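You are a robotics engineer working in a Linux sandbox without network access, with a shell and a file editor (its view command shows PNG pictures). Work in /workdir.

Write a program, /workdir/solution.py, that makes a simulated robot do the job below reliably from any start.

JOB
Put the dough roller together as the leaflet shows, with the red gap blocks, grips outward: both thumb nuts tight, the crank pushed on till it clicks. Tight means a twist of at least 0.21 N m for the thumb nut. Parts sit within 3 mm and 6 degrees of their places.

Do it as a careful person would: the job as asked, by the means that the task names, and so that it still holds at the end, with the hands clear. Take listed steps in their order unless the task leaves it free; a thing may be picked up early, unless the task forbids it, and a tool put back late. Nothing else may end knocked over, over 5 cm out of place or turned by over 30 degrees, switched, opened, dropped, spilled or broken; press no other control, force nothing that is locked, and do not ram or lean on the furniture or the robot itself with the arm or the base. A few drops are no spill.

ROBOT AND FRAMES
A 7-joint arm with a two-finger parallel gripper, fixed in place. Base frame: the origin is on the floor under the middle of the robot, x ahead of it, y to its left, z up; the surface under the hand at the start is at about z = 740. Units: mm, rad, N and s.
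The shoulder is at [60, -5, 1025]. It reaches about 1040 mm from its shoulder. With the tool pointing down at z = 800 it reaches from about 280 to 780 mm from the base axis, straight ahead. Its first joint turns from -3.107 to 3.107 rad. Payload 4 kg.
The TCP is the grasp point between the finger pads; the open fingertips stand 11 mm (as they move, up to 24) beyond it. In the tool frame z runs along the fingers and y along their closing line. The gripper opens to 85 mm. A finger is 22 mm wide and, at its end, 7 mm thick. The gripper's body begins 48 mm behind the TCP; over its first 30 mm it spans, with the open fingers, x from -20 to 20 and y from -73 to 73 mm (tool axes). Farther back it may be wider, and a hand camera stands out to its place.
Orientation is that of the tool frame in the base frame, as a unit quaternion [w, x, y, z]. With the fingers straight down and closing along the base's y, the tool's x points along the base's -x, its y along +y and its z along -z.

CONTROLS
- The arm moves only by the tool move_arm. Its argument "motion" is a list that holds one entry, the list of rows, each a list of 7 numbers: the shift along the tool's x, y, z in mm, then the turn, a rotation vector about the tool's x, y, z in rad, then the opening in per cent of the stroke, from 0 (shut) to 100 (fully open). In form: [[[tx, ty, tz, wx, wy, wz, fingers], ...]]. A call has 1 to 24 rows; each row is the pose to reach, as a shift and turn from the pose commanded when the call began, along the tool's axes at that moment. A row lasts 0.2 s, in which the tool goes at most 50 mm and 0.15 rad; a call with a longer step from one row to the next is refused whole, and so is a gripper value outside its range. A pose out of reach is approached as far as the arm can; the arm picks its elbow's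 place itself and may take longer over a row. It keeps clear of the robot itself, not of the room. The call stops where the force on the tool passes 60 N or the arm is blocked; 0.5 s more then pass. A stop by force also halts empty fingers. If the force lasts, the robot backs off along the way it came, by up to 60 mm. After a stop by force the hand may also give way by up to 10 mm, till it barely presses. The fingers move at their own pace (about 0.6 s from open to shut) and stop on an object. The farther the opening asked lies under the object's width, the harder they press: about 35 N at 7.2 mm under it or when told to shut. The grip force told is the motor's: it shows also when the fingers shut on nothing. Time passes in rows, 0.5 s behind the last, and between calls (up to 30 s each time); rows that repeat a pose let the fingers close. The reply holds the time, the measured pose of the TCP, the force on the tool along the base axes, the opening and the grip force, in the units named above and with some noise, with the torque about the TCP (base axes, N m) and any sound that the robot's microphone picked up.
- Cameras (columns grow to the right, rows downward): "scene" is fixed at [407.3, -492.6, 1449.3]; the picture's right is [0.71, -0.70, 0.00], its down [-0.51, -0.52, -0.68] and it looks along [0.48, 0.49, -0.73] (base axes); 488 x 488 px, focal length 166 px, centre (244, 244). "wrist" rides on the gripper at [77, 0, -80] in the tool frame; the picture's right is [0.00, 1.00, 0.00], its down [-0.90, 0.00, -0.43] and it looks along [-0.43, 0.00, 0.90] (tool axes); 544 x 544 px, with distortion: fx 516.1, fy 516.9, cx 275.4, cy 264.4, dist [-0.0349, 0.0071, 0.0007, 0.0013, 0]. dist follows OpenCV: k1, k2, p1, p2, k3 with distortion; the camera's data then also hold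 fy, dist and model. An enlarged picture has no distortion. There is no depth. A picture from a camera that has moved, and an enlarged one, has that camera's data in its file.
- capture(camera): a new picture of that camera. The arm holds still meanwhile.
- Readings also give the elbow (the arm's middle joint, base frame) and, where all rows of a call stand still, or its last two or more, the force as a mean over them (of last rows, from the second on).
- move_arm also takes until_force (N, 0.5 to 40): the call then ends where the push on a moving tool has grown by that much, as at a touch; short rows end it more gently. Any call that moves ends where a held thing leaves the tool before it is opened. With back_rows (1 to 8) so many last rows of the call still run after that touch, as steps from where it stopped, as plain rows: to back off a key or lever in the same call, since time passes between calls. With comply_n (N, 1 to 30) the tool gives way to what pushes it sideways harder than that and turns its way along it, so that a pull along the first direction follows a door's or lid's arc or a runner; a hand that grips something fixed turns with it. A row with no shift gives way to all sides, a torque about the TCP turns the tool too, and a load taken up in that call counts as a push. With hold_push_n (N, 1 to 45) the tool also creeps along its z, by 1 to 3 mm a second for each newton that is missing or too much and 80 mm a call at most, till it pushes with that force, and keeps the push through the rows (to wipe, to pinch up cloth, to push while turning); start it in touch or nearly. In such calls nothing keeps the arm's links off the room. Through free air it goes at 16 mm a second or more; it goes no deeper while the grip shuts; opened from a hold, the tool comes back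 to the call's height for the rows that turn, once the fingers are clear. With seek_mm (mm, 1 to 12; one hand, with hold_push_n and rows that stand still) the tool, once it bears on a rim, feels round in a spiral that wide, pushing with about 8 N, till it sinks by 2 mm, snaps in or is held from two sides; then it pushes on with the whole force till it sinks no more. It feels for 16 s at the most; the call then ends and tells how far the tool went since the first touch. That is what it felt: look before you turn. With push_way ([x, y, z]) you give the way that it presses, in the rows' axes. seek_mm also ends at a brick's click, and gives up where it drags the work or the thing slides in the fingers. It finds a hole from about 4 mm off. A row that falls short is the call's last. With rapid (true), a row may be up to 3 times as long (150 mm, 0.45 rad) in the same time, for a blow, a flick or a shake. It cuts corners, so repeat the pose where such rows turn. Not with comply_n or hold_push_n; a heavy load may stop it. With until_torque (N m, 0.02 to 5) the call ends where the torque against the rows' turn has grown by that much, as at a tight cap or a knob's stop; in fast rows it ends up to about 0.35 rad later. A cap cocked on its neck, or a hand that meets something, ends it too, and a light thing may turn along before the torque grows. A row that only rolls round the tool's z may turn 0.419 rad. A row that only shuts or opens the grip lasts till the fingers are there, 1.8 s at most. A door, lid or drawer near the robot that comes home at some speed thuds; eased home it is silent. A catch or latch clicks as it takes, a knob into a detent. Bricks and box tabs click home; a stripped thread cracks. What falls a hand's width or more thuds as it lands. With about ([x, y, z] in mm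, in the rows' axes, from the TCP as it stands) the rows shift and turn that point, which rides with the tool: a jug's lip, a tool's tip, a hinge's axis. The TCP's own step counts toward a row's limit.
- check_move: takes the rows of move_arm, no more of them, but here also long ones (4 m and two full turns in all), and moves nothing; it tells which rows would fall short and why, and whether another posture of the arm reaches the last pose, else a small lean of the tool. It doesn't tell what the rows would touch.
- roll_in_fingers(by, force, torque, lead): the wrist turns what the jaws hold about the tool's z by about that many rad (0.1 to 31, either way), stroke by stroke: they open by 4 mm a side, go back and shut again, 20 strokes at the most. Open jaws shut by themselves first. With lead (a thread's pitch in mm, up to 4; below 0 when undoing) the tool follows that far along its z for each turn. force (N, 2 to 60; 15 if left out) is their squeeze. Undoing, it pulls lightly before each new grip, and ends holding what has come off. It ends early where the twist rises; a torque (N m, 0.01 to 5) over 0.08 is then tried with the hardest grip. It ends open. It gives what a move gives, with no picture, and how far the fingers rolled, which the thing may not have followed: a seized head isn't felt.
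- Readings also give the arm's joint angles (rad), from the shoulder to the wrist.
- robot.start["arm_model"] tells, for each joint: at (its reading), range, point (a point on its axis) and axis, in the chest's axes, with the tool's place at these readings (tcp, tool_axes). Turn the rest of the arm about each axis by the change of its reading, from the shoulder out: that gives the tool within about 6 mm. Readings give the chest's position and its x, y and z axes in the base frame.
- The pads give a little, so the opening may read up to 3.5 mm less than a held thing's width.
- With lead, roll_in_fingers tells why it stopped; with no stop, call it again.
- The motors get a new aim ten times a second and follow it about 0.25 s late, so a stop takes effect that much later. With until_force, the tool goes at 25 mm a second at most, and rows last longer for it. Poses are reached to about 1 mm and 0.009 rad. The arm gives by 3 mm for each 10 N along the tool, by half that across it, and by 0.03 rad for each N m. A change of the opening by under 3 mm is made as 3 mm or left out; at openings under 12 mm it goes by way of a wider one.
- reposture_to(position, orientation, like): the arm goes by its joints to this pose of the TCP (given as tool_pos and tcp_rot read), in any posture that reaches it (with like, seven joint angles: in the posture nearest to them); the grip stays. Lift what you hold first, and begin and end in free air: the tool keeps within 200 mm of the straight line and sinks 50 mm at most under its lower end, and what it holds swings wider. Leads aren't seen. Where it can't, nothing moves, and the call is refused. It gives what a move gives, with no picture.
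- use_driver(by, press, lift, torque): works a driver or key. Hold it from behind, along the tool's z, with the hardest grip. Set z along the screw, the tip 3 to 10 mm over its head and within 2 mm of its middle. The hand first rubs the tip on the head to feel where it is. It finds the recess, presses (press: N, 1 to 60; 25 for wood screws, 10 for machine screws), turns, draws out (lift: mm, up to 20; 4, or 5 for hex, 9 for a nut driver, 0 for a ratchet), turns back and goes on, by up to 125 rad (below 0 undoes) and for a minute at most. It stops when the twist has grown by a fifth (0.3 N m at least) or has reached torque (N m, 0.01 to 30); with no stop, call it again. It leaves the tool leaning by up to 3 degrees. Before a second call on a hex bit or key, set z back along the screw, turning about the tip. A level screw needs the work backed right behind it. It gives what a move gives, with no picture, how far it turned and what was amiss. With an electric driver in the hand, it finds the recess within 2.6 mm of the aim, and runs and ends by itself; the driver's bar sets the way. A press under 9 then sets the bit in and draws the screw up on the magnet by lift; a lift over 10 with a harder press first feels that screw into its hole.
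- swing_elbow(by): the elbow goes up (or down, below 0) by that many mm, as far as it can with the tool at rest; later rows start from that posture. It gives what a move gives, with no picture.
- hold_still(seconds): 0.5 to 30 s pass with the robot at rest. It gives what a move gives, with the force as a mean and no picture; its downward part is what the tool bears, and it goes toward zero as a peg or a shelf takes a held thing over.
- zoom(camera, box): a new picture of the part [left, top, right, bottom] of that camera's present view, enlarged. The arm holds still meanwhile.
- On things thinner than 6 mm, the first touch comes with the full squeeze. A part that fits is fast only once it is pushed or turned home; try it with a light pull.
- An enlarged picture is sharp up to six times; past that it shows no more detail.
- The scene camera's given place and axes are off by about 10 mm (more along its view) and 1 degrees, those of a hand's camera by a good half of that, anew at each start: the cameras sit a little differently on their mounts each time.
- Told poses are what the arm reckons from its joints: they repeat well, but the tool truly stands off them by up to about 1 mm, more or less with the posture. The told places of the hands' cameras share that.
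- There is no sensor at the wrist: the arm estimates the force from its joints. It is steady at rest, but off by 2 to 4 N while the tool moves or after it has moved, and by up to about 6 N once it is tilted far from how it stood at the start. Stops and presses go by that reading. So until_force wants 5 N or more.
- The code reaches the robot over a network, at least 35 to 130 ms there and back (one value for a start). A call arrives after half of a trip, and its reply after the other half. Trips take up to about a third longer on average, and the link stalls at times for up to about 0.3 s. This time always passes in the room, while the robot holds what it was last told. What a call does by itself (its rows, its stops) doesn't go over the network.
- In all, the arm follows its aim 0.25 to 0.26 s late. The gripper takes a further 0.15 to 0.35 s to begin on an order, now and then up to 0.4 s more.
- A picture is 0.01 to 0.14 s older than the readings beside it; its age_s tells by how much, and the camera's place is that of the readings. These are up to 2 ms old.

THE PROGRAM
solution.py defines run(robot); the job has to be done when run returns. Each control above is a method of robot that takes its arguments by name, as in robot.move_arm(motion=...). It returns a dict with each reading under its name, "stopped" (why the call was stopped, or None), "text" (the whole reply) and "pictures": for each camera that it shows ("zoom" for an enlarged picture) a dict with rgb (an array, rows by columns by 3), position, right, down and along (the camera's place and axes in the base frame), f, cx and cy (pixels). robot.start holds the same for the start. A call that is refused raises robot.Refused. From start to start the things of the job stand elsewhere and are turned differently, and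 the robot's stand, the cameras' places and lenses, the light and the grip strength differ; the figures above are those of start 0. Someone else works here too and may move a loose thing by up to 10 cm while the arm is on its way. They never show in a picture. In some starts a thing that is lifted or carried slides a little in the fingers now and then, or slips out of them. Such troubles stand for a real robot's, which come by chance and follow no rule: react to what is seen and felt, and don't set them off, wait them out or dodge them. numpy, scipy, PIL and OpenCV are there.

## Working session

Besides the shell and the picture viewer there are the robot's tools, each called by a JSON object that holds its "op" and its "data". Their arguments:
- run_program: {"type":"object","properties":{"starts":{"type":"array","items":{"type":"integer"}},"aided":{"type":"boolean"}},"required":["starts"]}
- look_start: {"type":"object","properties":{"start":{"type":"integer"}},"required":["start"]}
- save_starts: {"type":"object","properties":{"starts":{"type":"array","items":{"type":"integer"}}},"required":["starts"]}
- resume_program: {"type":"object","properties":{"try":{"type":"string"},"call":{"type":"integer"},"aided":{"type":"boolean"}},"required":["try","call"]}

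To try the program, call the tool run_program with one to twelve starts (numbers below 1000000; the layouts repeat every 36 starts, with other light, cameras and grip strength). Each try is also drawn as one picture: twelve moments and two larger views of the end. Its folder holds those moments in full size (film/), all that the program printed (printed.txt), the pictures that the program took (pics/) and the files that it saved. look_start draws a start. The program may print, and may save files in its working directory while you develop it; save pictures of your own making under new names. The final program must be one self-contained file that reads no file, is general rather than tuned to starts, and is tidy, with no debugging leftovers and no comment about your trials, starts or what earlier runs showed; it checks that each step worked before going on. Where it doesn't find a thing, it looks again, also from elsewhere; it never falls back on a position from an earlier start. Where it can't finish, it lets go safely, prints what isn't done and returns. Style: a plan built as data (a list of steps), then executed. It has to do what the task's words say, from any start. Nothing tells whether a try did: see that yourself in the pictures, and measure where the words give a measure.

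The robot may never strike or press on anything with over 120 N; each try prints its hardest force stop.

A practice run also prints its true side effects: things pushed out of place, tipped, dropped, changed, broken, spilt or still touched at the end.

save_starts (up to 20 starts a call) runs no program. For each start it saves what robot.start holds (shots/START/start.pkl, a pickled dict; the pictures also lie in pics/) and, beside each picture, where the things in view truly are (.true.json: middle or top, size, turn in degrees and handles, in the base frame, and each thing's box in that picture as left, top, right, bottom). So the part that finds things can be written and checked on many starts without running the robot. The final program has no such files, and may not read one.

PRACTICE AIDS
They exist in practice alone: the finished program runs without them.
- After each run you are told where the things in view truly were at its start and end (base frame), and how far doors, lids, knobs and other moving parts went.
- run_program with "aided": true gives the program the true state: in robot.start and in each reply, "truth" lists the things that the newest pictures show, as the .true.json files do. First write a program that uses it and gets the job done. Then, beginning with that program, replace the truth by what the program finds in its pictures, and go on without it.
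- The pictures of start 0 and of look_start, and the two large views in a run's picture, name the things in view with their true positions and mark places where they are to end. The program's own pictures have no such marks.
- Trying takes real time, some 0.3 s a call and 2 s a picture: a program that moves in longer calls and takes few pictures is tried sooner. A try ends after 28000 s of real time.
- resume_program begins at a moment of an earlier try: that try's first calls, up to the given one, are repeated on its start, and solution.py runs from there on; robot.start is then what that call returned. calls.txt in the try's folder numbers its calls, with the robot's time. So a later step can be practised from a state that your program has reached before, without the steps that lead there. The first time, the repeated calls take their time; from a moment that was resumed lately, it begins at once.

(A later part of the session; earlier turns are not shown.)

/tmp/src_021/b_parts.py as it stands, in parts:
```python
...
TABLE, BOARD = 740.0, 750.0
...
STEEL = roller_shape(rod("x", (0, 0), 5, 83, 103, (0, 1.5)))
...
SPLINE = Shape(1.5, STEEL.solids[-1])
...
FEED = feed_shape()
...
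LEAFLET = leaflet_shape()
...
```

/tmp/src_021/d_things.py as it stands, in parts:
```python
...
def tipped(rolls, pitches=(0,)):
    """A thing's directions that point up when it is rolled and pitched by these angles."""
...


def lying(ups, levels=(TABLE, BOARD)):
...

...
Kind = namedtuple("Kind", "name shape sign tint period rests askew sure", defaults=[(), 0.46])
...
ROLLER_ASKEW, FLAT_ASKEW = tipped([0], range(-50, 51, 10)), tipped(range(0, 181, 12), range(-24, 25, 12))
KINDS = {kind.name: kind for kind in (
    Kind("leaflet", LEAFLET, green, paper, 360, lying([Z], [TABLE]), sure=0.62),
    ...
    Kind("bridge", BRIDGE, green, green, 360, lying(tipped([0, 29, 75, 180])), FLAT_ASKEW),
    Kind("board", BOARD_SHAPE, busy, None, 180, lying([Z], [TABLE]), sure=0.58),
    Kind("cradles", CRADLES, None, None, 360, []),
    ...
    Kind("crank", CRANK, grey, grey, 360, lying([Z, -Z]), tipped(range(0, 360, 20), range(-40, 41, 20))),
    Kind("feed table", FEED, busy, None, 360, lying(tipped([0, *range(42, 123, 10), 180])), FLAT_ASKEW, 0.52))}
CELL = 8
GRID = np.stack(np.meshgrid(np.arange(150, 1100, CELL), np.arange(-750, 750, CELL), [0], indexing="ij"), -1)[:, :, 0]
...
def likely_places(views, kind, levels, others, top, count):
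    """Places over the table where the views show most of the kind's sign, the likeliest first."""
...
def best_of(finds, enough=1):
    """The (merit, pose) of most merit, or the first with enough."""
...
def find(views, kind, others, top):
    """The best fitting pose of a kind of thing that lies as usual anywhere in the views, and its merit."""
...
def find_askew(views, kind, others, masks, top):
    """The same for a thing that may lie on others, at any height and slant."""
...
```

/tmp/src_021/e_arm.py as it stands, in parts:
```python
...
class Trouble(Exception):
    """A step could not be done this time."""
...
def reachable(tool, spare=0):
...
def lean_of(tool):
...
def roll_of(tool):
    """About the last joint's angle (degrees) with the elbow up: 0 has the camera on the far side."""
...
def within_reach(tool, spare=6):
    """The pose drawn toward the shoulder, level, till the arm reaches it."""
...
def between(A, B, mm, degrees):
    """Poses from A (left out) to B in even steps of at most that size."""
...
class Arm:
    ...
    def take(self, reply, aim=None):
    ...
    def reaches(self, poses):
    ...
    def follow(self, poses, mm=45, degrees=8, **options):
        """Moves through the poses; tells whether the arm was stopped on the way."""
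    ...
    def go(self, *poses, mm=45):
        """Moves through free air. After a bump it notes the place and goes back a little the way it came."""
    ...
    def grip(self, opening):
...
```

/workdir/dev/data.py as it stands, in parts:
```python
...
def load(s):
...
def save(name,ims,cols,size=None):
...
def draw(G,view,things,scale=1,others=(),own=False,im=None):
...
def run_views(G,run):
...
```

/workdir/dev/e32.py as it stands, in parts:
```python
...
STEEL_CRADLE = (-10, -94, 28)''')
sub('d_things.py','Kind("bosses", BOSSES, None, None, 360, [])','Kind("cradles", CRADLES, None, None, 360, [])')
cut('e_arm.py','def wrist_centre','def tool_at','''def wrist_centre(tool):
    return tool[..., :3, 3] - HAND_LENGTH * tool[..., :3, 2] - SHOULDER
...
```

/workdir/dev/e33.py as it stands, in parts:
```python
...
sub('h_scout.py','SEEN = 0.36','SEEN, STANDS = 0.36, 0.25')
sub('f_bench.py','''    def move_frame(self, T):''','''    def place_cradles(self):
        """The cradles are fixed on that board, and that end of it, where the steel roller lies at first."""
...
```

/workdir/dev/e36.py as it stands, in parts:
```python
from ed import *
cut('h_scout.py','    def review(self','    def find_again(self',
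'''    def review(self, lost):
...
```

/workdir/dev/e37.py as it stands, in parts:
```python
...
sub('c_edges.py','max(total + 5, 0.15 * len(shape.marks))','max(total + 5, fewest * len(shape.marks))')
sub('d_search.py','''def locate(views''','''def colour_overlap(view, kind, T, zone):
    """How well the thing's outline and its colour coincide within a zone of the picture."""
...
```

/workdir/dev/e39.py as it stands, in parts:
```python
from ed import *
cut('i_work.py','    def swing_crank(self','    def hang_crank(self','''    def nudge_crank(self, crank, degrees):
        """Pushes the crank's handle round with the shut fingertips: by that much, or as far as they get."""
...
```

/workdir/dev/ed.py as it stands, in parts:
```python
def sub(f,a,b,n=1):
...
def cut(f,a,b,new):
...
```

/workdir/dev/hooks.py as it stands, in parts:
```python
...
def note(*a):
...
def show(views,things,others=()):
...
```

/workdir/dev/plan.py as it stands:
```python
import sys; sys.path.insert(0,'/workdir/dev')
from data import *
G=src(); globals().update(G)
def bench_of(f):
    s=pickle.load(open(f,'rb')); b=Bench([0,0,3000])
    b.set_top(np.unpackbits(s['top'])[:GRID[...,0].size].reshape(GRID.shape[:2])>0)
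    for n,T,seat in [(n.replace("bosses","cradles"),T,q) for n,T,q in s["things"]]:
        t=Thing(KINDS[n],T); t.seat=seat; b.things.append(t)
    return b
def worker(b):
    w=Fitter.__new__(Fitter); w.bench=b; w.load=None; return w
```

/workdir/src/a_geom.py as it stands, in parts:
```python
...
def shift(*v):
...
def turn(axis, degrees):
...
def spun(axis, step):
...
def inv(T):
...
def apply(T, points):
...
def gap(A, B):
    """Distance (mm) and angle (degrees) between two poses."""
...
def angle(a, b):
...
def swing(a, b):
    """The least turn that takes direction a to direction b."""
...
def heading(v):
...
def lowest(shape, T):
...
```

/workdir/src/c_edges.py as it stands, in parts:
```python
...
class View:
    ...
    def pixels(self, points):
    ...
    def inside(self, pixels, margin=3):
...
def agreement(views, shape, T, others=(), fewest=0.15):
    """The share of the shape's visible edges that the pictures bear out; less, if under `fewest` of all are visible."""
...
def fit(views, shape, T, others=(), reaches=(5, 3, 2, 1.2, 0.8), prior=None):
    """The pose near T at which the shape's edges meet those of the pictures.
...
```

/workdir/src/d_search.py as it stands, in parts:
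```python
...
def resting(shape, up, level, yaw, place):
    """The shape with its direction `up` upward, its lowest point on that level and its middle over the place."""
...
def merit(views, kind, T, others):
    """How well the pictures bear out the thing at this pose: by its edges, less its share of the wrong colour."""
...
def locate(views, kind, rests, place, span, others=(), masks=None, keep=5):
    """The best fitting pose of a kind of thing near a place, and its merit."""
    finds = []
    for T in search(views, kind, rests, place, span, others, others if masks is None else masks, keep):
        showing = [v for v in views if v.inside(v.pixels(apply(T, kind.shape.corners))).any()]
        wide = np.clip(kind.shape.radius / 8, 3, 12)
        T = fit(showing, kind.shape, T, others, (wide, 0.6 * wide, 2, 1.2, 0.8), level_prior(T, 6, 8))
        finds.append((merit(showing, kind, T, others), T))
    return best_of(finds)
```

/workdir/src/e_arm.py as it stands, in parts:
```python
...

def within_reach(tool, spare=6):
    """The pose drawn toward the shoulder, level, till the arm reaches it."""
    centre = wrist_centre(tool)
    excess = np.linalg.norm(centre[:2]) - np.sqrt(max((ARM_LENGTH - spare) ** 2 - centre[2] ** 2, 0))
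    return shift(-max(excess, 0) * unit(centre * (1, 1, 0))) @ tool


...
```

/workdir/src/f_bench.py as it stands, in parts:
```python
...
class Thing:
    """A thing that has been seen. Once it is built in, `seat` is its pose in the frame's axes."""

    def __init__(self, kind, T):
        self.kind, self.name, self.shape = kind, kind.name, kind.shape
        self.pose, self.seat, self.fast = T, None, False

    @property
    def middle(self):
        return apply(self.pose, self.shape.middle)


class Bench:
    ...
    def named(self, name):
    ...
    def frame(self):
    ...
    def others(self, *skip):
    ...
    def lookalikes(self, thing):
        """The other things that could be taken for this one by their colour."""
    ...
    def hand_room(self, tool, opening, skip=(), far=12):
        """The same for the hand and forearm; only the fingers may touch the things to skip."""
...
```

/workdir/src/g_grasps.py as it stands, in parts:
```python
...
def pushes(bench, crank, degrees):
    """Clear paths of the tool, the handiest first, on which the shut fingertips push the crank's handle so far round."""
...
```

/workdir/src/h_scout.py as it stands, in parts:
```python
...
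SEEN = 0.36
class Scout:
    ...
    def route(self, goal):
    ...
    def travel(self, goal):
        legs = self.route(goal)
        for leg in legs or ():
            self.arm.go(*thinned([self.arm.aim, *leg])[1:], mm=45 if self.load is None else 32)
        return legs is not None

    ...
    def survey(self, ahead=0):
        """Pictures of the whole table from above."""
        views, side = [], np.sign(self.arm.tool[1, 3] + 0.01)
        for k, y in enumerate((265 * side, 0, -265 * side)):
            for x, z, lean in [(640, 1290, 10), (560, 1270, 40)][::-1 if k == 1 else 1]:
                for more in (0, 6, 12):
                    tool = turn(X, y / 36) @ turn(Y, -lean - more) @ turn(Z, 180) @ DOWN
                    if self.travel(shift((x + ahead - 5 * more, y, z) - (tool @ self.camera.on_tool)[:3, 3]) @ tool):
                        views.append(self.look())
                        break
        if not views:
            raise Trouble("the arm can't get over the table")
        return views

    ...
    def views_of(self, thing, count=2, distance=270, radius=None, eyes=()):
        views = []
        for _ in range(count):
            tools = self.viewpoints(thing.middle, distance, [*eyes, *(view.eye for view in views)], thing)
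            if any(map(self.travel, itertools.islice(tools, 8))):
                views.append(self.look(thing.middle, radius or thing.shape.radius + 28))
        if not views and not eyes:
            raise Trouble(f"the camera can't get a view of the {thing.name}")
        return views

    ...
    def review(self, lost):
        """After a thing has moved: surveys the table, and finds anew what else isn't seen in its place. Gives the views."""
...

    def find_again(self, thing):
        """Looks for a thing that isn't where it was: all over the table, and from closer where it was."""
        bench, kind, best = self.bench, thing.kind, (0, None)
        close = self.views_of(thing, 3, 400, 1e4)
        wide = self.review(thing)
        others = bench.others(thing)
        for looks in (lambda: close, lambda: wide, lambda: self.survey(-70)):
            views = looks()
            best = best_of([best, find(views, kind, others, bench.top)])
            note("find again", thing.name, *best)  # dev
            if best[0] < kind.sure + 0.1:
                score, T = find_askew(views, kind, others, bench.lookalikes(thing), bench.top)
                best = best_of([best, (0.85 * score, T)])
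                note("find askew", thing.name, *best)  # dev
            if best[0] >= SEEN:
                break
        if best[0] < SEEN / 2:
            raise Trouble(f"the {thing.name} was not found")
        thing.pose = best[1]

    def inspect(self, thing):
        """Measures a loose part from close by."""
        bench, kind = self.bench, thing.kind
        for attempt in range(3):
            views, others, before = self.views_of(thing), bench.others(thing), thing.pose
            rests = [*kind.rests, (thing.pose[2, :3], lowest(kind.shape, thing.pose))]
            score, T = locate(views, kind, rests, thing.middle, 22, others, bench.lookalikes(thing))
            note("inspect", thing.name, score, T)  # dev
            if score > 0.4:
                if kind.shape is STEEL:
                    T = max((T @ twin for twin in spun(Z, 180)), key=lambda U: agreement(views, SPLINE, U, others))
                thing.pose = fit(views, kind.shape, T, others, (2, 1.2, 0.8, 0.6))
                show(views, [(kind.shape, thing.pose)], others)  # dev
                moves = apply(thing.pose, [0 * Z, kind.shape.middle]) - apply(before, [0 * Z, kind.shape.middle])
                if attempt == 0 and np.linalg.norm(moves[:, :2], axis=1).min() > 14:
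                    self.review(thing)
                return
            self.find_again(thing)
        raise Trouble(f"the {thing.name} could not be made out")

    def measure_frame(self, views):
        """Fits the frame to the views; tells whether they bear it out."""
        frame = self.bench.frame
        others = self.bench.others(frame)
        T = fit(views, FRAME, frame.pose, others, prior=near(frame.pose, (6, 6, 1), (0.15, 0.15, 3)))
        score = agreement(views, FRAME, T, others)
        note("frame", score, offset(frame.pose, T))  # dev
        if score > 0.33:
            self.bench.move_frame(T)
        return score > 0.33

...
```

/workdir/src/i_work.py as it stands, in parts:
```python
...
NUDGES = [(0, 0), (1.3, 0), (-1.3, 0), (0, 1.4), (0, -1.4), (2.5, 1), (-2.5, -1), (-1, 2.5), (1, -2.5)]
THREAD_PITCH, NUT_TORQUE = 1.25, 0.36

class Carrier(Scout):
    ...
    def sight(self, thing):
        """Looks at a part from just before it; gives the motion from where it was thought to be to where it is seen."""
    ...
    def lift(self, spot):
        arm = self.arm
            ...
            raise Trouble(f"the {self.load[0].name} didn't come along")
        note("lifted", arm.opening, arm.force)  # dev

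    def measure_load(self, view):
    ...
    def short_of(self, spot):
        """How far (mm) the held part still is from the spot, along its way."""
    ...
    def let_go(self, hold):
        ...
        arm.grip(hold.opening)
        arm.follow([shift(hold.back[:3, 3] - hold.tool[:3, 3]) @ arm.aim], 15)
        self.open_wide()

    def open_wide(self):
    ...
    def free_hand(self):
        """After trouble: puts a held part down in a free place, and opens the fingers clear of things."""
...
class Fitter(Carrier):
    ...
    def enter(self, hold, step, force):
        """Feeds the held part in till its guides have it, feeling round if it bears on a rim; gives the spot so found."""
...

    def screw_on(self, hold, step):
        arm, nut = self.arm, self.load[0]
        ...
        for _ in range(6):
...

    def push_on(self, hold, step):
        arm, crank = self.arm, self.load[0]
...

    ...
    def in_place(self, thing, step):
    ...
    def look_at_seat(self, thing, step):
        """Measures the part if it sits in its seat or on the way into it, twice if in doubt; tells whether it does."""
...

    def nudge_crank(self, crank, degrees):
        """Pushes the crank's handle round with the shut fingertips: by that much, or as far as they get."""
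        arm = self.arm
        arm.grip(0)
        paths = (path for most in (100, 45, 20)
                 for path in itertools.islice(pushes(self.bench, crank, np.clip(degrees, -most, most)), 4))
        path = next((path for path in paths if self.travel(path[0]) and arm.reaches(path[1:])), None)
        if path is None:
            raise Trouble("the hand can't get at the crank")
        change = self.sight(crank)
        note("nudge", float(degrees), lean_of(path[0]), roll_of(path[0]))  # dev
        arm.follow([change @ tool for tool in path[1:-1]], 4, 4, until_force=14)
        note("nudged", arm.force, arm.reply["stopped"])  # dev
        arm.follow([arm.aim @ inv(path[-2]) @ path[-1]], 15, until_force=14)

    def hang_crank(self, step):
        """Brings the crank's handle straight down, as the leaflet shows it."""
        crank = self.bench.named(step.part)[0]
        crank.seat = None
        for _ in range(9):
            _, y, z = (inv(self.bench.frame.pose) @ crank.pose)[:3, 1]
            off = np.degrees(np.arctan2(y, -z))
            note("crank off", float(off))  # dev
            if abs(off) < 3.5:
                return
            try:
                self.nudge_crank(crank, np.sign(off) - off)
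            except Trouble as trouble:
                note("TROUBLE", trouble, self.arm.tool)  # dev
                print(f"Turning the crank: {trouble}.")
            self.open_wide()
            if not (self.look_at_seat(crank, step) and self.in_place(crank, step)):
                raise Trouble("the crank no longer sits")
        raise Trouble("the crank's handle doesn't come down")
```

View /tmp/m.png

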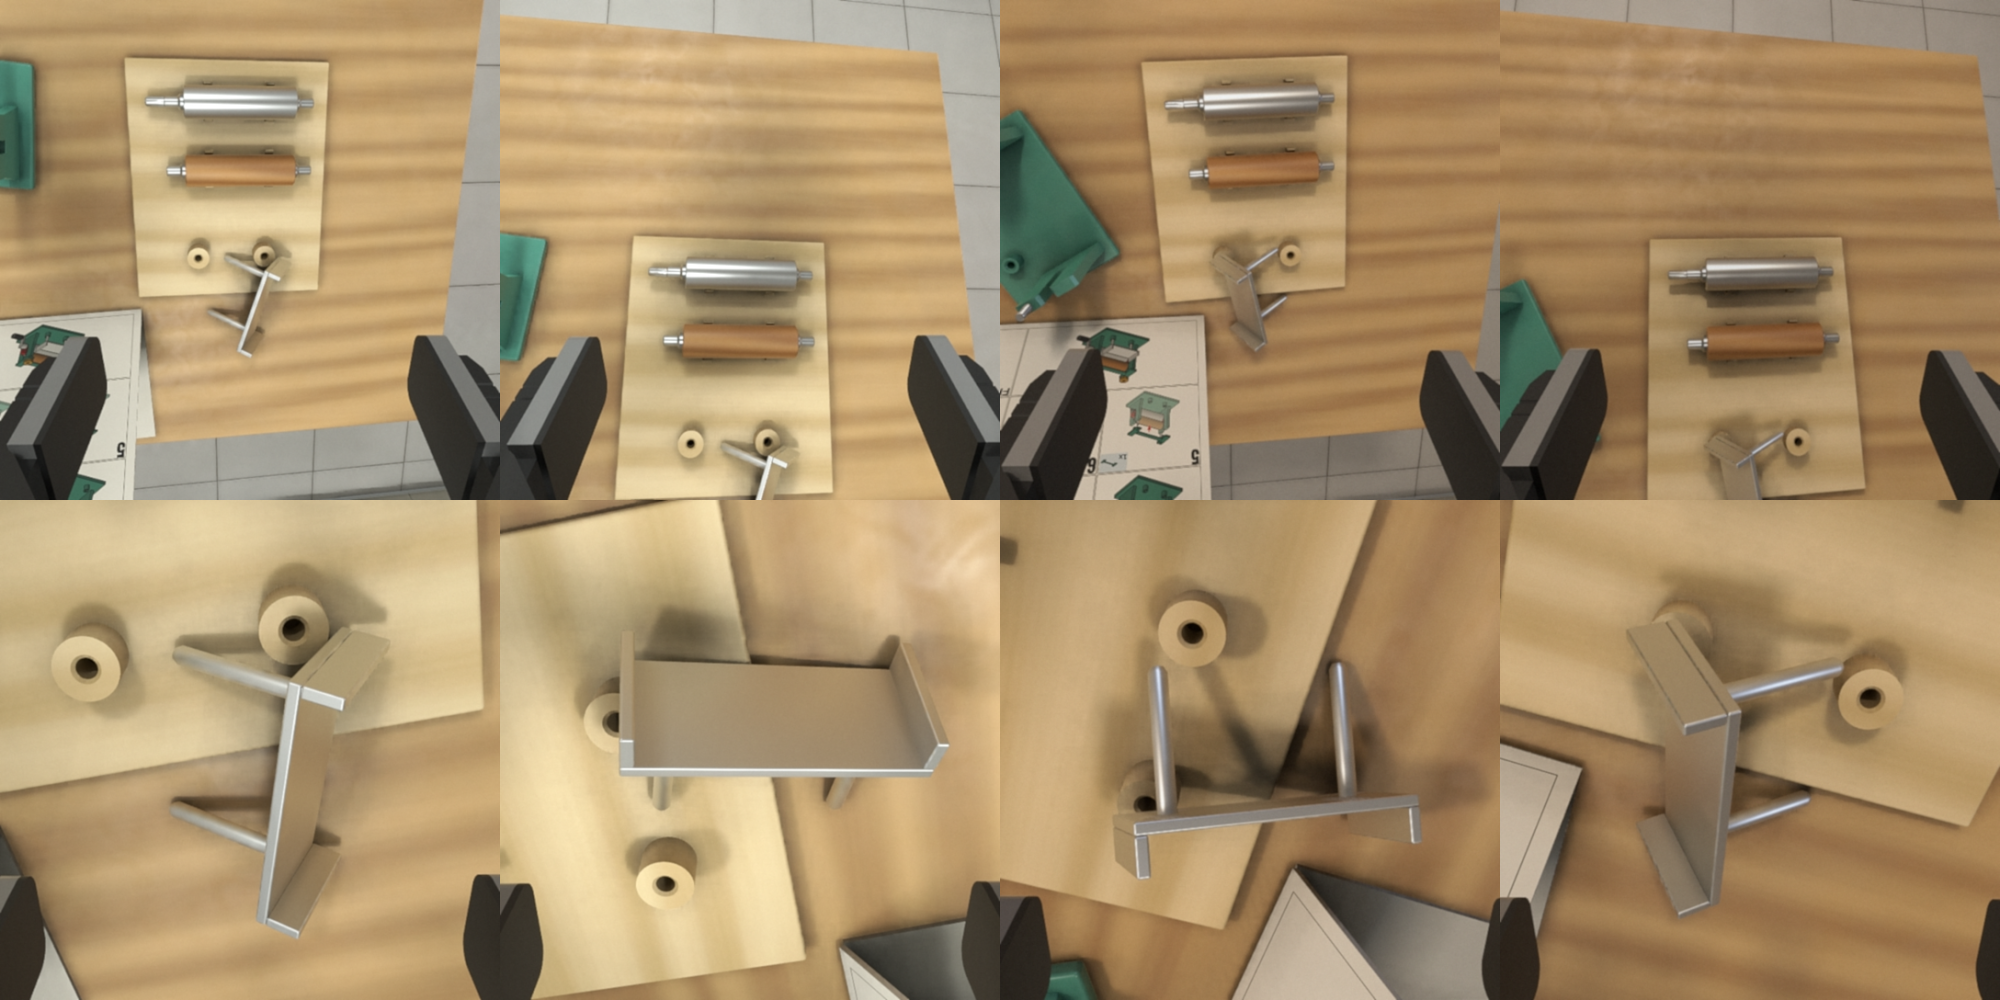

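```bash
cd /workdir/dev && cat > t42.py <<'E'
from plan import *
import time
np.set_printoptions(precision=1,suppress=True)
def f(T): return f'<{apply(T,K.shape.middle)} yaw{heading(T[:3,0]):.0f} tilt{angle(T[:3,2],Z):.0f} pitch{90-angle(T[:3,0],Z):.0f}>'
ims=[]
for run,calls,place,name in (('023_start92',(332,335),(424,-319,765),'feed table'),('023_start89',(427,430),(443,-335,774),'feed table'),('023_start91',(64,67),(620,-141,804),'steel roller'),('023_start91',(194,197),(620,-141,804),'steel roller')):
    V,cam,S=run_views(G,run); b=bench_of(sorted(glob.glob(f'/workdir/runs/{run}/state*.pkl'))[-1]); th=b.named(name)[0]; K=th.kind
    views=[V[k] for k in calls]; others=b.others(th); place=np.array(place,float)
    print(run,'state',f(th.pose))
    t=time.time(); s,T=locate(views,K,K.rests,place,22,others,b.lookalikes(th)); print(' rests',round(s,2),f(T),round(time.time()-t))
    s2=fit(views,K.shape,T,others,(8,6,4,3,2,1.2,0.8)); print(' free fit',round(merit(views,K,s2,others),2),f(s2))
    t=time.time(); rises=[resting(K.shape,up,0,0,(0,0))[2]@np.r_[K.shape.middle,1] for up in K.askew]
    rests=[(up,l-r) for up,r in zip(K.askew,rises) for l in place[2]+np.array([-8,0,8]) if l-r>TABLE-8]
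    s,T=locate(views,K,rests,place,22,others,b.lookalikes(th),keep=10); print(' askew',len(rests),round(s,2),f(T),round(time.time()-t))
    ims+=[draw(G,v,[(K.shape,T)],1,others) for v in views]
save('/tmp/m.png',ims,4,500)
E
python t42.py
```

```text
023_start92 state <[ 429.8 -319.   762.6] yaw-19 tilt68 pitch-3>
 rests 0.32 <[ 427.3 -317.6  760.3] yaw-14 tilt65 pitch1> 1
 free fit 0.34 <[ 427.4 -318.7  761.7] yaw-15 tilt65 pitch3>
 askew 36 0.64 <[ 425.3 -318.9  766.3] yaw-16 tilt65 pitch9> 2
023_start89 state <[470.5 194.4 762. ] yaw-87 tilt62 pitch4>
 rests 0.28 <[ 444.5 -336.7  763. ] yaw-166 tilt63 pitch-6> 1
 free fit 0.29 <[ 445.4 -337.1  766.1] yaw-168 tilt63 pitch-10>
 askew 81 0.6 <[ 445.1 -335.7  775.1] yaw-166 tilt64 pitch-20> 5
023_start91 state <[ 705.3 -332.   764.6] yaw-90 tilt1 pitch-1>
 rests 0.25 <[ 629.2 -157.4  770.2] yaw-2 tilt7 pitch-7> 0
 free fit 0.25 <[ 628.5 -157.   771.1] yaw-4 tilt9 pitch-9>
 askew 29 0.78 <[ 620.4 -141.2  804.7] yaw157 tilt40 pitch40> 2
023_start91 state <[ 705.3 -332.   764.6] yaw-90 tilt1 pitch-1>
 rests 0.26 <[ 633.8 -136.7  759.3] yaw-35 tilt2 pitch-2> 0
 free fit 0.26 <[ 633.9 -137.   760. ] yaw-35 tilt1 pitch-1>
 askew 29 0.7 <[ 620.  -140.8  803.8] yaw157 tilt41 pitch41> 2
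```

View /tmp/m.png

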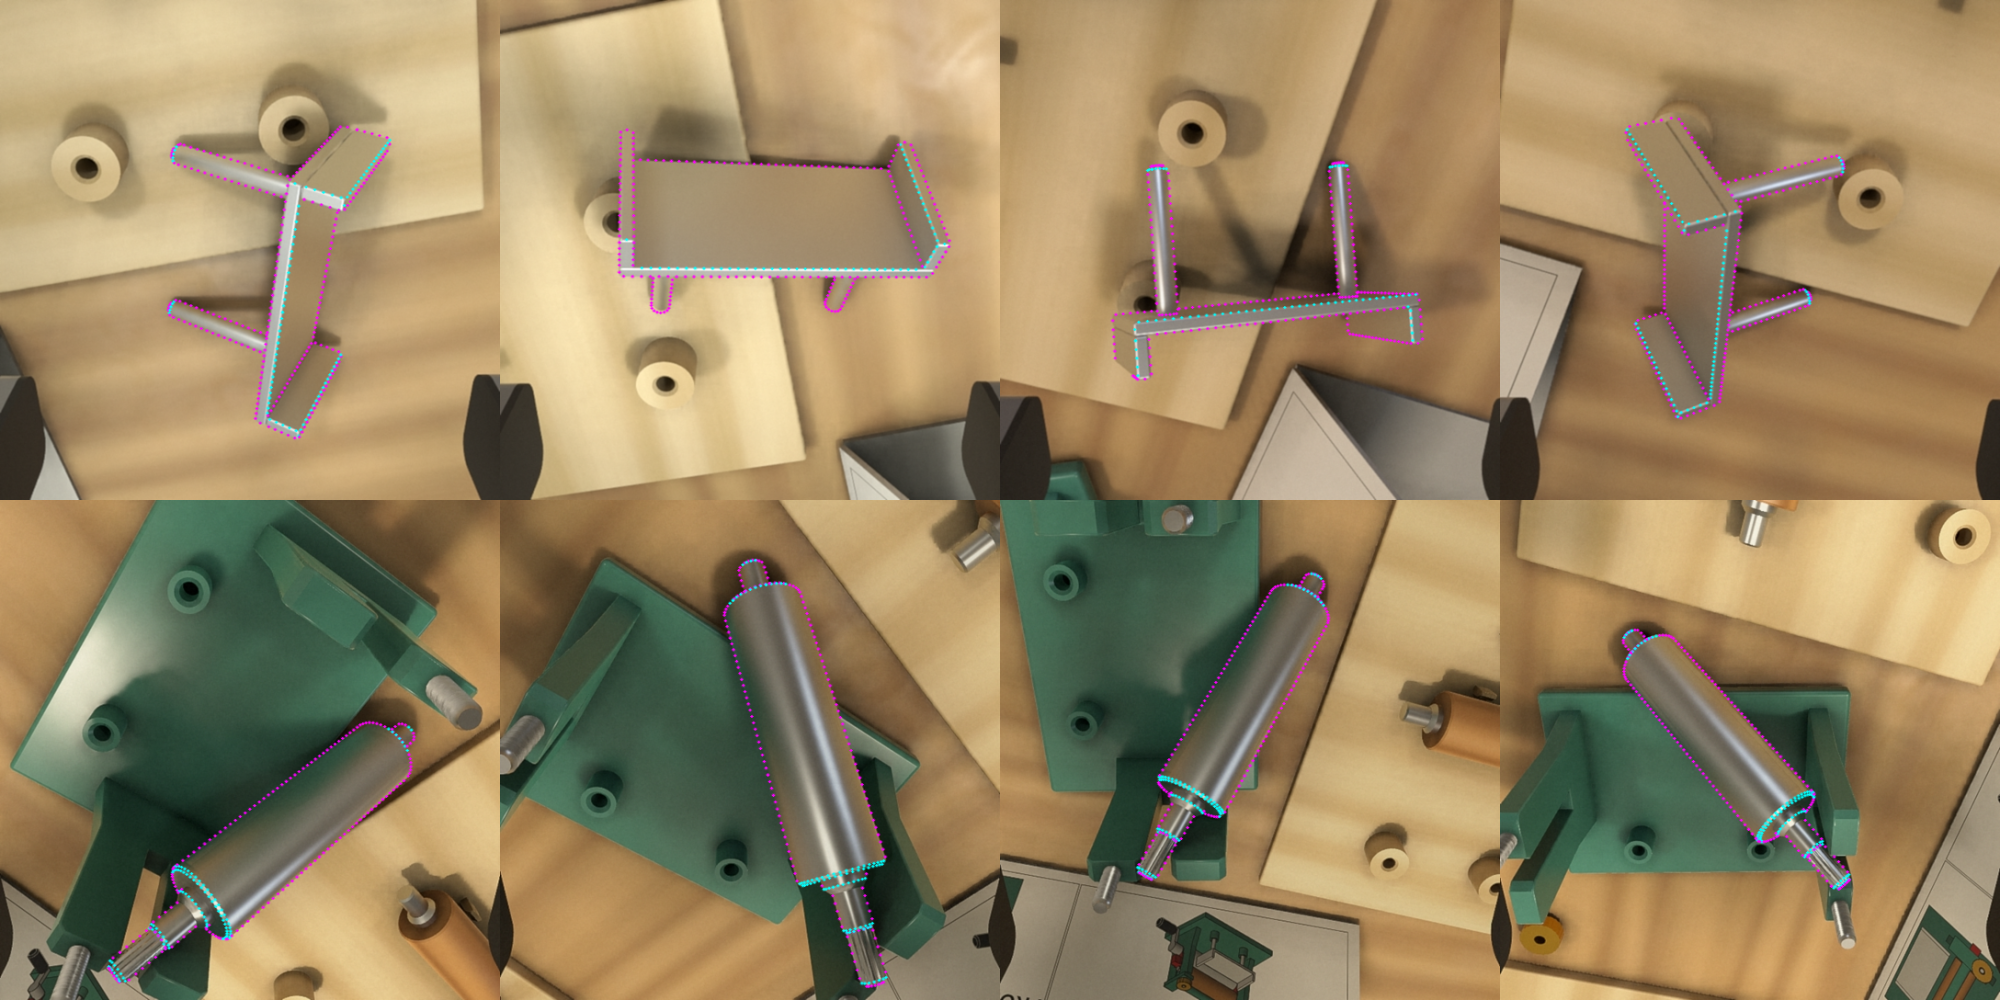

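```bash
cd /workdir && cat runs/02[0-3]_*/log.txt | grep -oE "inspect [a-z ]+ [0-9.]+" | python -c "
import sys,collections
d=collections.defaultdict(list)
for l in sys.stdin:
    w=l.split(); d[' '.join(w[1:-1])].append(float(w[-1]))
for k,v in d.items(): print(k,len(v),' '.join(f'{x:.2f}'[2:] for x in sorted(v) if x<0.62))
"; grep -h "stock" runs/023_start89/log.txt runs/023_start92/log.txt | cut -c1-110; ls runs/*/views.pkl | wc -l
```

```text
steel roller 35 09 11 19 24 28 34 46 46 52 54 56 56 58 58 58 59 60 61 61
red block 106 04 05 10 18 33 34 54
wooden roller 33 10
bridge 22 
thumb nut 52 14 61
feed table 60 14 14 17 18 18 20 21 21 23 25 26 26 29 31 32 32 33 35 38 39 40 44 45 56 59 60 60 61 61
crank 23 04 12
  19    18s c8 stock leaflet 0.70 <401.2 -56.9 743.7 yaw90 tilt1>
  19    18s c9 stock frame 0.66 <534.9 -65.9 741.3 yaw-150 tilt0>
  32    45s c13 stock bridge 0.72 <464.4 217.9 766.7 yaw92 tilt2>
  32    45s c14 stock board 0.89 <569.9 -332.3 739.6 yaw93 tilt0>
  32    45s c17 stock board 0.82 <563.0 221.5 739.2 yaw92 tilt2>
  32    45s c18 stock wooden roller 0.57 <589.1 -341.3 767.6 yaw93 tilt1>
  32    45s c19 stock steel roller 0.49 <663.8 -337.6 768.2 yaw93 tilt0>
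  32    45s c22 stock red block 0.64 <565.3 146.5 751.6 yaw-89 tilt2>
  32    45s c24 stock red block 0.70 <521.7 132.0 751.2 yaw90 tilt4>
  32    45s c25 stock blue block 0.66 <603.0 312.6 749.2 yaw92 tilt3>
  32    45s c27 stock blue block 0.62 <607.5 255.1 749.5 yaw-88 tilt4>
  32    45s c28 stock thumb nut 0.79 <745.4 117.1 740.1 yaw63 tilt6>
  32    45s c29 stock thumb nut 0.63 <656.3 231.6 748.9 yaw34 tilt3>
  32    45s c31 stock crank 0.70 <565.7 212.7 761.7 yaw92 tilt3>
  32    45s c85 stock feed table 0.39 <505.0 195.1 743.8 yaw-87 tilt62>
 345   813s c123 stock board 0.61 <534.6 -333.9 739.2 yaw93 tilt0>
 345   813s c125 stock board 0.78 <562.8 221.9 739.0 yaw92 tilt2>
 377   865s c136 stock board 0.61 <535.6 -333.9 739.1 yaw93 tilt1>
 377   865s c138 stock board 0.77 <563.4 221.2 739.7 yaw92 tilt0>
 406   904s c144 stock board 0.59 <535.7 -333.7 738.9 yaw93 tilt1>
 406   904s c146 stock board 0.74 <562.9 221.4 739.8 yaw92 tilt0>
 458  1013s c531 stock board 0.62 <545.3 -333.4 738.9 yaw93 tilt1>
 458  1013s c533 stock board 0.77 <562.8 221.1 739.7 yaw92 tilt0>
 493  1083s c582 stock board 0.61 <536.2 -333.8 739.0 yaw93 tilt1>
 493  1083s c584 stock board 0.76 <563.1 221.1 739.9 yaw92 tilt0>
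 527  1152s c628 stock board 0.84 <569.9 -332.1 739.9 yaw93 tilt0>
 527  1152s c630 stock board 0.80 <563.0 220.8 740.0 yaw92 tilt0>
 560  1215s c953 stock board 0.59 <535.2 -333.8 739.3 yaw93 tilt0>
 560  1215s c954 stock board 0.83 <562.7 221.4 739.4 yaw92 tilt1>
 594  1281s c1005 stock board 0.61 <535.1 -334.1 739.4 yaw93 tilt1>
 594  1281s c1007 stock board 0.79 <562.8 220.8 739.7 yaw92 tilt0>
 645  1388s c1312 stock board 0.87 <569.9 -332.3 739.6 yaw93 tilt0>
 645  1388s c1314 stock board 0.82 <563.0 221.4 739.9 yaw92 tilt1>
 677  1455s c1362 stock board 0.59 <534.6 -334.0 739.3 yaw93 tilt0>
 677  1455s c1364 stock board 0.82 <563.0 221.2 739.8 yaw92 tilt1>
  19    18s c7 stock leaflet 0.75 <400.4 20.2 737.9 yaw92 tilt2>
  19    18s c9 stock frame 0.63 <641.0 6.0 738.9 yaw84 tilt0>
  32    46s c14 stock bridge 0.73 <472.5 280.7 764.7 yaw90 tilt2>
  32    46s c15 stock board 0.89 <565.3 -305.4 738.1 yaw89 tilt0>
  32    46s c17 stock board 0.76 <571.3 280.5 738.5 yaw90 tilt0>
  32    46s c18 stock wooden roller 0.59 <584.1 -315.8 766.1 yaw90 tilt0>
  32    46s c19 stock steel roller 0.41 <659.4 -317.0 762.8 yaw-90 tilt1>
  32    46s c22 stock red block 0.62 <572.7 177.9 750.0 yaw-38 tilt2>
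  32    46s c23 stock red block 0.73 <540.3 386.2 744.4 yaw-171 tilt5>
  32    46s c24 stock blue block 0.73 <616.8 370.2 746.7 yaw89 tilt2>
  32    46s c25 stock blue block 0.72 <616.9 313.2 743.3 yaw-90 tilt2>
  32    46s c27 stock thumb nut 0.78 <757.1 120.1 739.1 yaw-107 tilt3>
  32    46s c28 stock thumb nut 0.67 <631.6 173.3 748.8 yaw170 tilt4>
  32    46s c30 stock crank 0.68 <574.2 272.5 761.3 yaw90 tilt0>
  32    46s c89 stock feed table 0.47 <440.9 -284.6 748.1 yaw-19 tilt68>
 191   280s c110 stock board 0.81 <571.3 280.5 738.7 yaw90 tilt0>
 191   280s c112 stock board 0.91 <565.3 -305.3 738.2 yaw89 tilt0>
 362   834s c135 stock board 0.82 <571.3 280.8 738.5 yaw90 tilt0>
 362   834s c137 stock board 0.91 <565.2 -305.2 738.4 yaw89 tilt0>
 393   892s c165 stock board 0.89 <565.1 -305.3 737.9 yaw89 tilt0>
 393   892s c167 stock board 0.82 <571.1 280.4 738.6 yaw90 tilt0>
 444   948s c184 stock board 0.82 <571.4 280.4 738.6 yaw90 tilt0>
 444   948s c186 stock board 0.88 <565.3 -305.5 737.9 yaw89 tilt0>
 478  1014s c289 stock board 0.79 <571.1 280.5 738.5 yaw90 tilt0>
 478  1014s c291 stock board 0.90 <565.2 -305.4 738.2 yaw89 tilt0>
 512  1082s c395 stock board 0.81 <571.2 280.6 738.5 yaw90 tilt0>
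 512  1082s c397 stock board 0.90 <565.3 -305.2 738.3 yaw89 tilt0>
 542  1142s c504 stock board 0.82 <570.9 280.6 738.4 yaw90 tilt0>
 542  1142s c505 stock board 0.91 <565.2 -305.2 738.1 yaw90 tilt0>
44
```

```bash
cd /workdir/dev && cat > e42.py <<'E'
from ed import *
# visibility
sub('d_search.py','''        finds.append((merit(showing, kind, T, others), T))
''','''        pictured = np.any([v.inside(v.pixels(apply(T, kind.shape.skin))) for v in views], axis=0).mean()
        finds.append((merit(showing, kind, T, others) * min(pictured / (0.3 if kind.shape is LEAFLET else 0.8), 1), T))
''')
sub('d_things.py','lying([Z], [TABLE]), sure=0.58)','lying([Z], [TABLE]), sure=0.7)')
sub('d_things.py','''    Kind("feed table", FEED, busy, None, 360, lying(tipped([0, *range(42, 123, 10), 180])), FLAT_ASKEW, 0.52))}''',
'''    Kind("feed table", FEED, busy, None, 360, FEED_RESTS, FLAT_ASKEW, 0.52))}''')
sub('d_things.py','KINDS = {','''FEED_RESTS = lying(tipped([0, *range(42, 123, 10), 180])) + lying(tipped(range(54, 80, 10), (-20, -10, 10, 20)), [TABLE])
KINDS = {''')
cut('h_scout.py','    def find_again(self','    def measure_frame(self','''    def find_again(self, thing):
        """Looks for a thing that isn't where it was: all over the table, and from closer where it was."""
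        def weighed(score, T):
            far = T is None or np.linalg.norm(apply(T, kind.shape.middle) - thing.middle) > 170
            return score * (0.85 if far else 1), T

        bench, kind, best = self.bench, thing.kind, (0, None)
        close = self.views_of(thing, 3, 400, 1e4)
        wide = self.review(thing)
        others, top = bench.others(thing), bench.top & (np.linalg.norm(GRID, axis=2) < 900)
        for looks in (lambda: close, lambda: wide, lambda: self.survey(-70)):
            views = looks()
            best = best_of([best, weighed(*find(views, kind, others, top))])
            note("find again", thing.name, *best)  # dev
            if best[0] < kind.sure + 0.1:
                score, T = find_askew(views, kind, others, bench.lookalikes(thing), top)
                best = best_of([best, weighed(0.85 * score, T)])
                note("find askew", thing.name, *best)  # dev
            if best[0] >= kind.sure - 0.08:
                break
        if best[0] < SEEN / 2:
            raise Trouble(f"the {thing.name} was not found")
        thing.pose = best[1]

    def inspect(self, thing):
        """Measures a loose part from close by: as it lay or usually lies, else at any slant."""
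        bench, kind = self.bench, thing.kind
        for attempt in range(3):
            views, others, before = self.views_of(thing), bench.others(thing), thing.pose
            level = lowest(kind.shape, before)
            searches = [([*kind.rests, (before[2, :3], level)], 22)]
            searches += [(lying(kind.askew, [z]), max(0.4 * kind.shape.radius, 14)) for z in (level, TABLE, BOARD, BOARD + 12)]
            score, T = best_of((locate(views, kind, rests, thing.middle, span, others, bench.lookalikes(thing))
                                for rests, span in searches), kind.sure + 0.08)
            note("inspect", thing.name, score, T)  # dev
            if score > kind.sure - 0.04 * attempt:
                if kind.shape is STEEL:
                    T = max((T @ twin for twin in spun(Z, 180)), key=lambda U: agreement(views, SPLINE, U, others))
                thing.pose = fit(views, kind.shape, T, others, (2, 1.2, 0.8, 0.6))
                show(views, [(kind.shape, thing.pose)], others)  # dev
                moves = apply(thing.pose, [0 * Z, kind.shape.middle]) - apply(before, [0 * Z, kind.shape.middle])
                if attempt == 0 and np.linalg.norm(moves[:, :2], axis=1).min() > 14:
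                    self.review(thing)
                return
            self.find_again(thing)
        raise Trouble(f"the {thing.name} could not be made out")

''')
sub('h_scout.py','''            level = lowest(kind.shape, before)
            searches = [([*kind.rests, (before[2, :3], level)], 22)]
            searches += [(lying(kind.askew, [z]), max(0.4 * kind.shape.radius, 14)) for z in (level, TABLE, BOARD, BOARD + 12)]''',
'''            foot = lowest(kind.shape, before)
            searches = [([*kind.rests, (before[2, :3], foot)], 22)]
            searches += [(lying(kind.askew, [z]), max(0.4 * kind.shape.radius, 14)) for z in (TABLE, BOARD, max(foot, BOARD + 12))]''')
sub('h_scout.py','''        if not views and not eyes:
            raise Trouble(f"the camera can't get a view of the {thing.name}")
        return views''','''        return views or ([] if eyes else self.survey())''')
# nuts
sub('f_bench.py','self.pose, self.seat, self.fast = T, None, False','self.pose, self.seat, self.fast, self.turned = T, None, False, 0')
sub('f_bench.py','''Once it is built in, `seat` is its pose in the frame's axes."""''','''Once it is built in, `seat` is its pose in the frame's axes.

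    `fast` tells that it is screwed tight or has clicked home; a nut has been `turned` by that many rad on its stud."""''')
sub('i_work.py','THREAD_PITCH, NUT_TORQUE = 1.25, 0.36','THREAD_PITCH, THREAD_TURN, NUT_TORQUE = 1.25, 36, 0.36')
sub('i_work.py','''        note("lifted", arm.opening, arm.force)  # dev
''','''        self.load[0].fast, self.load[0].turned = False, 0
        note("lifted", arm.opening, arm.force)  # dev
''')
cut('i_work.py','    def screw_on(self','    def push_on(self','''    def straighten(self):
        """Sets the hand as upright over the nut on its stud as the arm reaches: a leaning one makes the nut bind."""
        arm, (nut, held) = self.arm, self.load
        lay, pivot = arm.aim @ held, shift(apply(arm.aim @ held, (0, 0, 10)))
        upright = pivot @ swing(arm.aim[:3, 2], -Z) @ inv(pivot) @ arm.aim
        tools = [tool for tool in between(arm.aim, upright, 5, 0.3) if reachable(tool, 3)]
        if tools and gap(arm.aim, tools[-1])[1] > 1.2:
            arm.grip(self.width + 8)
            arm.go(tools[-1])
            self.load = nut, inv(arm.aim) @ lay

    def screw_on(self, hold, step):
        arm, nut = self.arm, self.load[0]
        self.enter(hold, step, 7)
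        self.straighten()
        for _ in range(6):
            reply = arm.take(self.robot.roll_in_fingers(by=31, force=20, torque=NUT_TORQUE, lead=THREAD_PITCH))
            note("rolled", self.short_of(hold.spot), lean_of(arm.tool), reply["text"])  # dev
            nut.turned += reply["fingers rolled"]
            nut.fast = "torque asked" in (reply["stopped"] or "") and nut.turned > THREAD_TURN
            if nut.fast or nut.turned > THREAD_TURN + 12:
                break
        self.let_go(hold)

''')
sub('i_work.py','arm.follow([shift(hold.back[:3, 3] - hold.tool[:3, 3]) @ arm.aim], 15)',
 'arm.follow(map(within_reach, between(arm.aim, shift(hold.back[:3, 3] - hold.tool[:3, 3]) @ arm.aim, 15, 5)), 15)')
sub('e_arm.py','def within_reach(tool, spare=6):','def within_reach(tool, spare=2):')
sub('f_bench.py','@ T, 2)','@ T)')
# crank
cut('i_work.py','    def nudge_crank(self',None,'''    def nudge_crank(self, crank, degrees):
        """Pushes the crank's handle round with the shut fingertips: by that much, or as far as they get."""
        arm = self.arm
        arm.grip(0)
        for stroke in (np.clip(degrees, -most, most) for most in (100, 45, 20)):
            for path in itertools.islice(pushes(self.bench, crank, stroke), 4):
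                if self.travel(path[0]) and arm.reaches(path[1:]):
                    change = self.sight(crank)
                    note("nudge", float(stroke), lean_of(path[0]), roll_of(path[0]))  # dev
                    arm.follow([change @ tool for tool in path[1:-1]], 4, 4, until_force=14)
                    note("nudged", arm.force, arm.reply["stopped"])  # dev
                    arm.follow([arm.aim @ inv(path[-2]) @ path[-1]], 15, until_force=14)
                    crank.pose = crank.pose @ turn(X, stroke)
                    return self.open_wide()
        raise Trouble("the hand can't get at the crank")

    def hang_crank(self, step):
        """Brings the crank's handle straight down, as the leaflet shows it."""
        crank, complaint = self.bench.named(step.part)[0], "the crank's handle doesn't come down"
        crank.seat = None
        for _ in range(9):
            _, y, z = (inv(self.bench.frame.pose) @ crank.pose)[:3, 1]
            off = np.degrees(np.arctan2(y, -z))
            note("crank off", float(off))  # dev
            if abs(off) < 3.5:
                return
            try:
                self.nudge_crank(crank, np.sign(off) - off)
            except Trouble as trouble:
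                note("TROUBLE", trouble, self.arm.tool)  # dev
                complaint = str(trouble)
                self.free_hand()
            if not (self.look_at_seat(crank, step) and self.in_place(crank, step)):
                raise Trouble("the crank no longer sits")
        raise Trouble(complaint)
''')
sub('h_scout.py','''        legs = self.route(goal)
        for leg in legs or ():''','''        legs = self.route(goal)
        for leg in legs or ():''')
sub('h_scout.py','''        views, side = [], np.sign(self.arm.tool[1, 3] + 0.01)
''','''        views, side = [], np.sign(self.arm.tool[1, 3] + 0.01)
        if self.bench.hand_room(self.arm.tool, self.arm.opening) < 9:
            self.arm.follow([within_reach(shift(0, 0, 30) @ self.arm.aim @ shift(0, 0, -50))], 10, until_force=9)
''')
E
python e42.py && grep -n "within_reach" ../src/*.py && cat > t43.py <<'E'
from plan import *
import time,json
np.set_printoptions(precision=0,suppress=True)
G['note']=lambda *a:None
def truth(n):
    th={t['name']:t for f in glob.glob(f'/workdir/shots/{n%36}/pics/*.true.json') for t in json.load(open(f))['things']}
    return th.get('feed table',{}).get('centre')
for run in sys.argv[1:]:
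    V,cam,S=run_views(G,run); b=bench_of(sorted(glob.glob(f'/workdir/runs/{run}/state*.pkl'))[0]); views=[V[k] for k in sorted(V)[:6]]
    old=b.named('feed table'); K=KINDS['feed table']; t=time.time()
    s,T=find(views,K,b.others(*old),b.top); tr=truth(int(run.split('start')[1]))
    print(run,round(s,2),apply(T,K.shape.middle),'truth',tr,'old',[o.middle for o in old],round(time.time()-t),'s',flush=True)
E
(python t43.py 023_start{89,92,96,116,130,90,91} 021_start{72,77} > /tmp/a.txt 2>&1 & python t43.py 023_start{93,95,97} 021_start{78,80,84,86,88,94} > /tmp/b.txt 2>&1; wait); cat /tmp/a.txt /tmp/b.txt
```

```text
../src/e_arm.py:53:def within_reach(tool, spare=2):
../src/f_bench.py:102:            return within_reach(shift(0, 0, z - T[2, 3]) @ T)
../src/h_scout.py:44:            self.arm.follow([within_reach(shift(0, 0, 30) @ self.arm.aim @ shift(0, 0, -50))], 10, until_force=9)
../src/i_work.py:147:        arm.follow(map(within_reach, between(arm.aim, shift(hold.back[:3, 3] - hold.tool[:3, 3]) @ arm.aim, 15, 5)), 15)
../src/i_work.py:178:            arm.follow([within_reach(shift(0, 0, 40) @ arm.aim)], 15, until_force=15)
023_start89 0.54 [ 446. -336.  775.] truth [443.0, -335.0, 774.0] old [array([471., 194., 762.])] 6 s
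023_start92 0.62 [ 426. -318.  767.] truth [424.0, -319.0, 765.0] old [array([ 430., -319.,  763.])] 12 s
023_start96 0.83 [802. 363. 774.] truth [803.0, 367.0, 775.0] old [array([802., 365., 776.])] 11 s
023_start116 0.64 [ 492. -410.  779.] truth [491.0, -410.0, 784.0] old [array([ 492., -410.,  779.])] 4 s
023_start130 0.54 [ 574. -313.  777.] truth [581.0, -309.0, 789.0] old [array([ 580., -311.,  788.])] 46 s
023_start90 0.68 [ 483. -283.  787.] truth [483.0, -282.0, 789.0] old [array([ 483., -283.,  788.])] 13 s
023_start91 0.66 [ 541. -414.  772.] truth [540.0, -414.0, 770.0] old [array([ 541., -413.,  773.])] 3 s
021_start72 0.68 [ 436. -354.  766.] truth [437.0, -354.0, 770.0] old [array([ 438., -352.,  766.])] 7 s
021_start77 0.35 [ 687. -389.  789.] truth [506.0, -345.0, 789.0] old [array([ 505., -345.,  786.])] 47 s
023_start93 0.67 [736. 345. 766.] truth [737.0, 346.0, 768.0] old [array([736., 345., 766.])] 13 s
023_start95 0.71 [ 540. -455.  790.] truth [541.0, -455.0, 789.0] old [array([ 540., -455.,  790.])] 3 s
023_start97 0.64 [ 531. -409.  779.] truth [534.0, -404.0, 789.0] old [array([ 531., -409.,  779.])] 11 s
021_start78 0.82 [ 560. -300.  788.] truth [560.0, -301.0, 789.0] old [array([ 560., -300.,  788.])] 9 s
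021_start80 0.62 [ 491. -413.  779.] truth [491.0, -410.0, 784.0] old [array([ 491., -413.,  781.])] 4 s
021_start84 0.58 [ 514. -450.  772.] truth [513.0, -449.0, 775.0] old [array([ 514., -450.,  772.])] 4 s
021_start86 0.59 [ 479. -345.  787.] truth [480.0, -344.0, 789.0] old [array([ 479., -345.,  788.])] 41 s
021_start88 0.67 [ 513. -437.  790.] truth [512.0, -437.0, 789.0] old [array([ 513., -437.,  790.])] 46 s
021_start94 0.57 [ 575. -311.  783.] truth [581.0, -309.0, 789.0] old [array([ 581., -309.,  790.])] 5 s
```

```bash
cd /workdir/dev && cat > t44.py <<'E'
from plan import *
import time,json
np.set_printoptions(precision=0,suppress=True)
G['note']=lambda *a:None
for run in sys.argv[1:]:
    V,cam,S=run_views(G,run); b=bench_of(sorted(glob.glob(f'/workdir/runs/{run}/state*.pkl'))[0]); views=[V[k] for k in sorted(V)[:6]]
    old=b.named('feed table'); K=KINDS['feed table']; others=b.others(*old)
    print(run,'old',old[0].middle,round(merit(views,K,old[0].pose,others),2))
    for p in likely_places(views,K,[TABLE+10+K.shape.high[2]/3],others,b.top,8):
        if np.linalg.norm((p-old[0].middle)[:2])<90:
            for keep in (3,8):
                t=time.time(); s,T=locate(views,K,K.rests,p,52,others,keep=keep); print('  ',p,keep,round(s,2),apply(T,K.shape.middle),round(angle(T[:3,2],Z)),round(time.time()-t,1))
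        else: print('  ',p)
E
(python t44.py 021_start77 023_start130 > /tmp/a.txt 2>&1 & python t44.py 021_start{86,88} > /tmp/b.txt 2>&1; wait); cat /tmp/a.txt /tmp/b.txt
```

```text
021_start77 old [ 505. -345.  786.] 0.72
   [486.  98. 776.]
   [486. 186. 776.]
   [486. 258. 776.]
   [ 486. -414.  776.] 3 0.32 [ 474. -453.  790.] 3 3.8
   [ 486. -414.  776.] 8 0.32 [ 526. -363.  782.] 51 3.9
   [598. 202. 776.]
   [ 670. -374.  776.]
   [638. 250. 776.]
   [ 670. -438.  776.]
023_start130 old [ 580. -311.  788.] 0.81
   [ 526. -350.  776.] 3 0.52 [ 574. -313.  777.] 6 6.0
   [ 526. -350.  776.] 8 0.52 [ 574. -313.  777.] 6 6.4
   [ 646. -302.  776.] 3 0.36 [ 673. -320.  795.] 4 7.7
   [ 646. -302.  776.] 8 0.45 [ 612. -307.  788.] 1 7.8
   [ 718. -302.  776.]
   [ 726. -366.  776.]
   [534. 282. 776.]
   [622. 242. 776.]
   [ 654. -366.  776.]
   [ 526. -286.  776.] 3 0.54 [ 574. -313.  777.] 6 6.9
   [ 526. -286.  776.] 8 0.54 [ 574. -313.  777.] 6 6.9
021_start86 old [ 479. -345.  788.] 0.59
   [534. 226. 776.]
   [ 662. -278.  776.]
   [ 622. -374.  776.]
   [ 678. -350.  776.]
   [ 606. -310.  776.]
   [ 950. -614.  776.]
   [ 966. -166.  776.]
   [ 494. -326.  776.] 3 0.59 [ 479. -345.  787.] 1 7.0
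   [ 494. -326.  776.] 8 0.6 [ 478. -346.  786.] 1 7.7
021_start88 old [ 513. -437.  790.] 0.67
   [ 430. -326.  776.]
   [542. 210. 776.]
   [446. 202. 776.]
   [ 622. -334.  776.]
   [630. 258. 776.]
   [ 454. -382.  776.] 3 0.43 [ 499. -434.  786.] 32 5.9
   [ 454. -382.  776.] 8 0.43 [ 499. -434.  786.] 32 6.1
   [ 494. -510.  776.] 3 0.33 [ 513. -464.  791.] 2 3.9
   [ 494. -510.  776.] 8 0.33 [ 513. -464.  791.] 2 4.2
   [ 542. -390.  776.] 3 0.67 [ 513. -437.  790.] 1 3.6
   [ 542. -390.  776.] 8 0.67 [ 513. -437.  790.] 1 3.7
```

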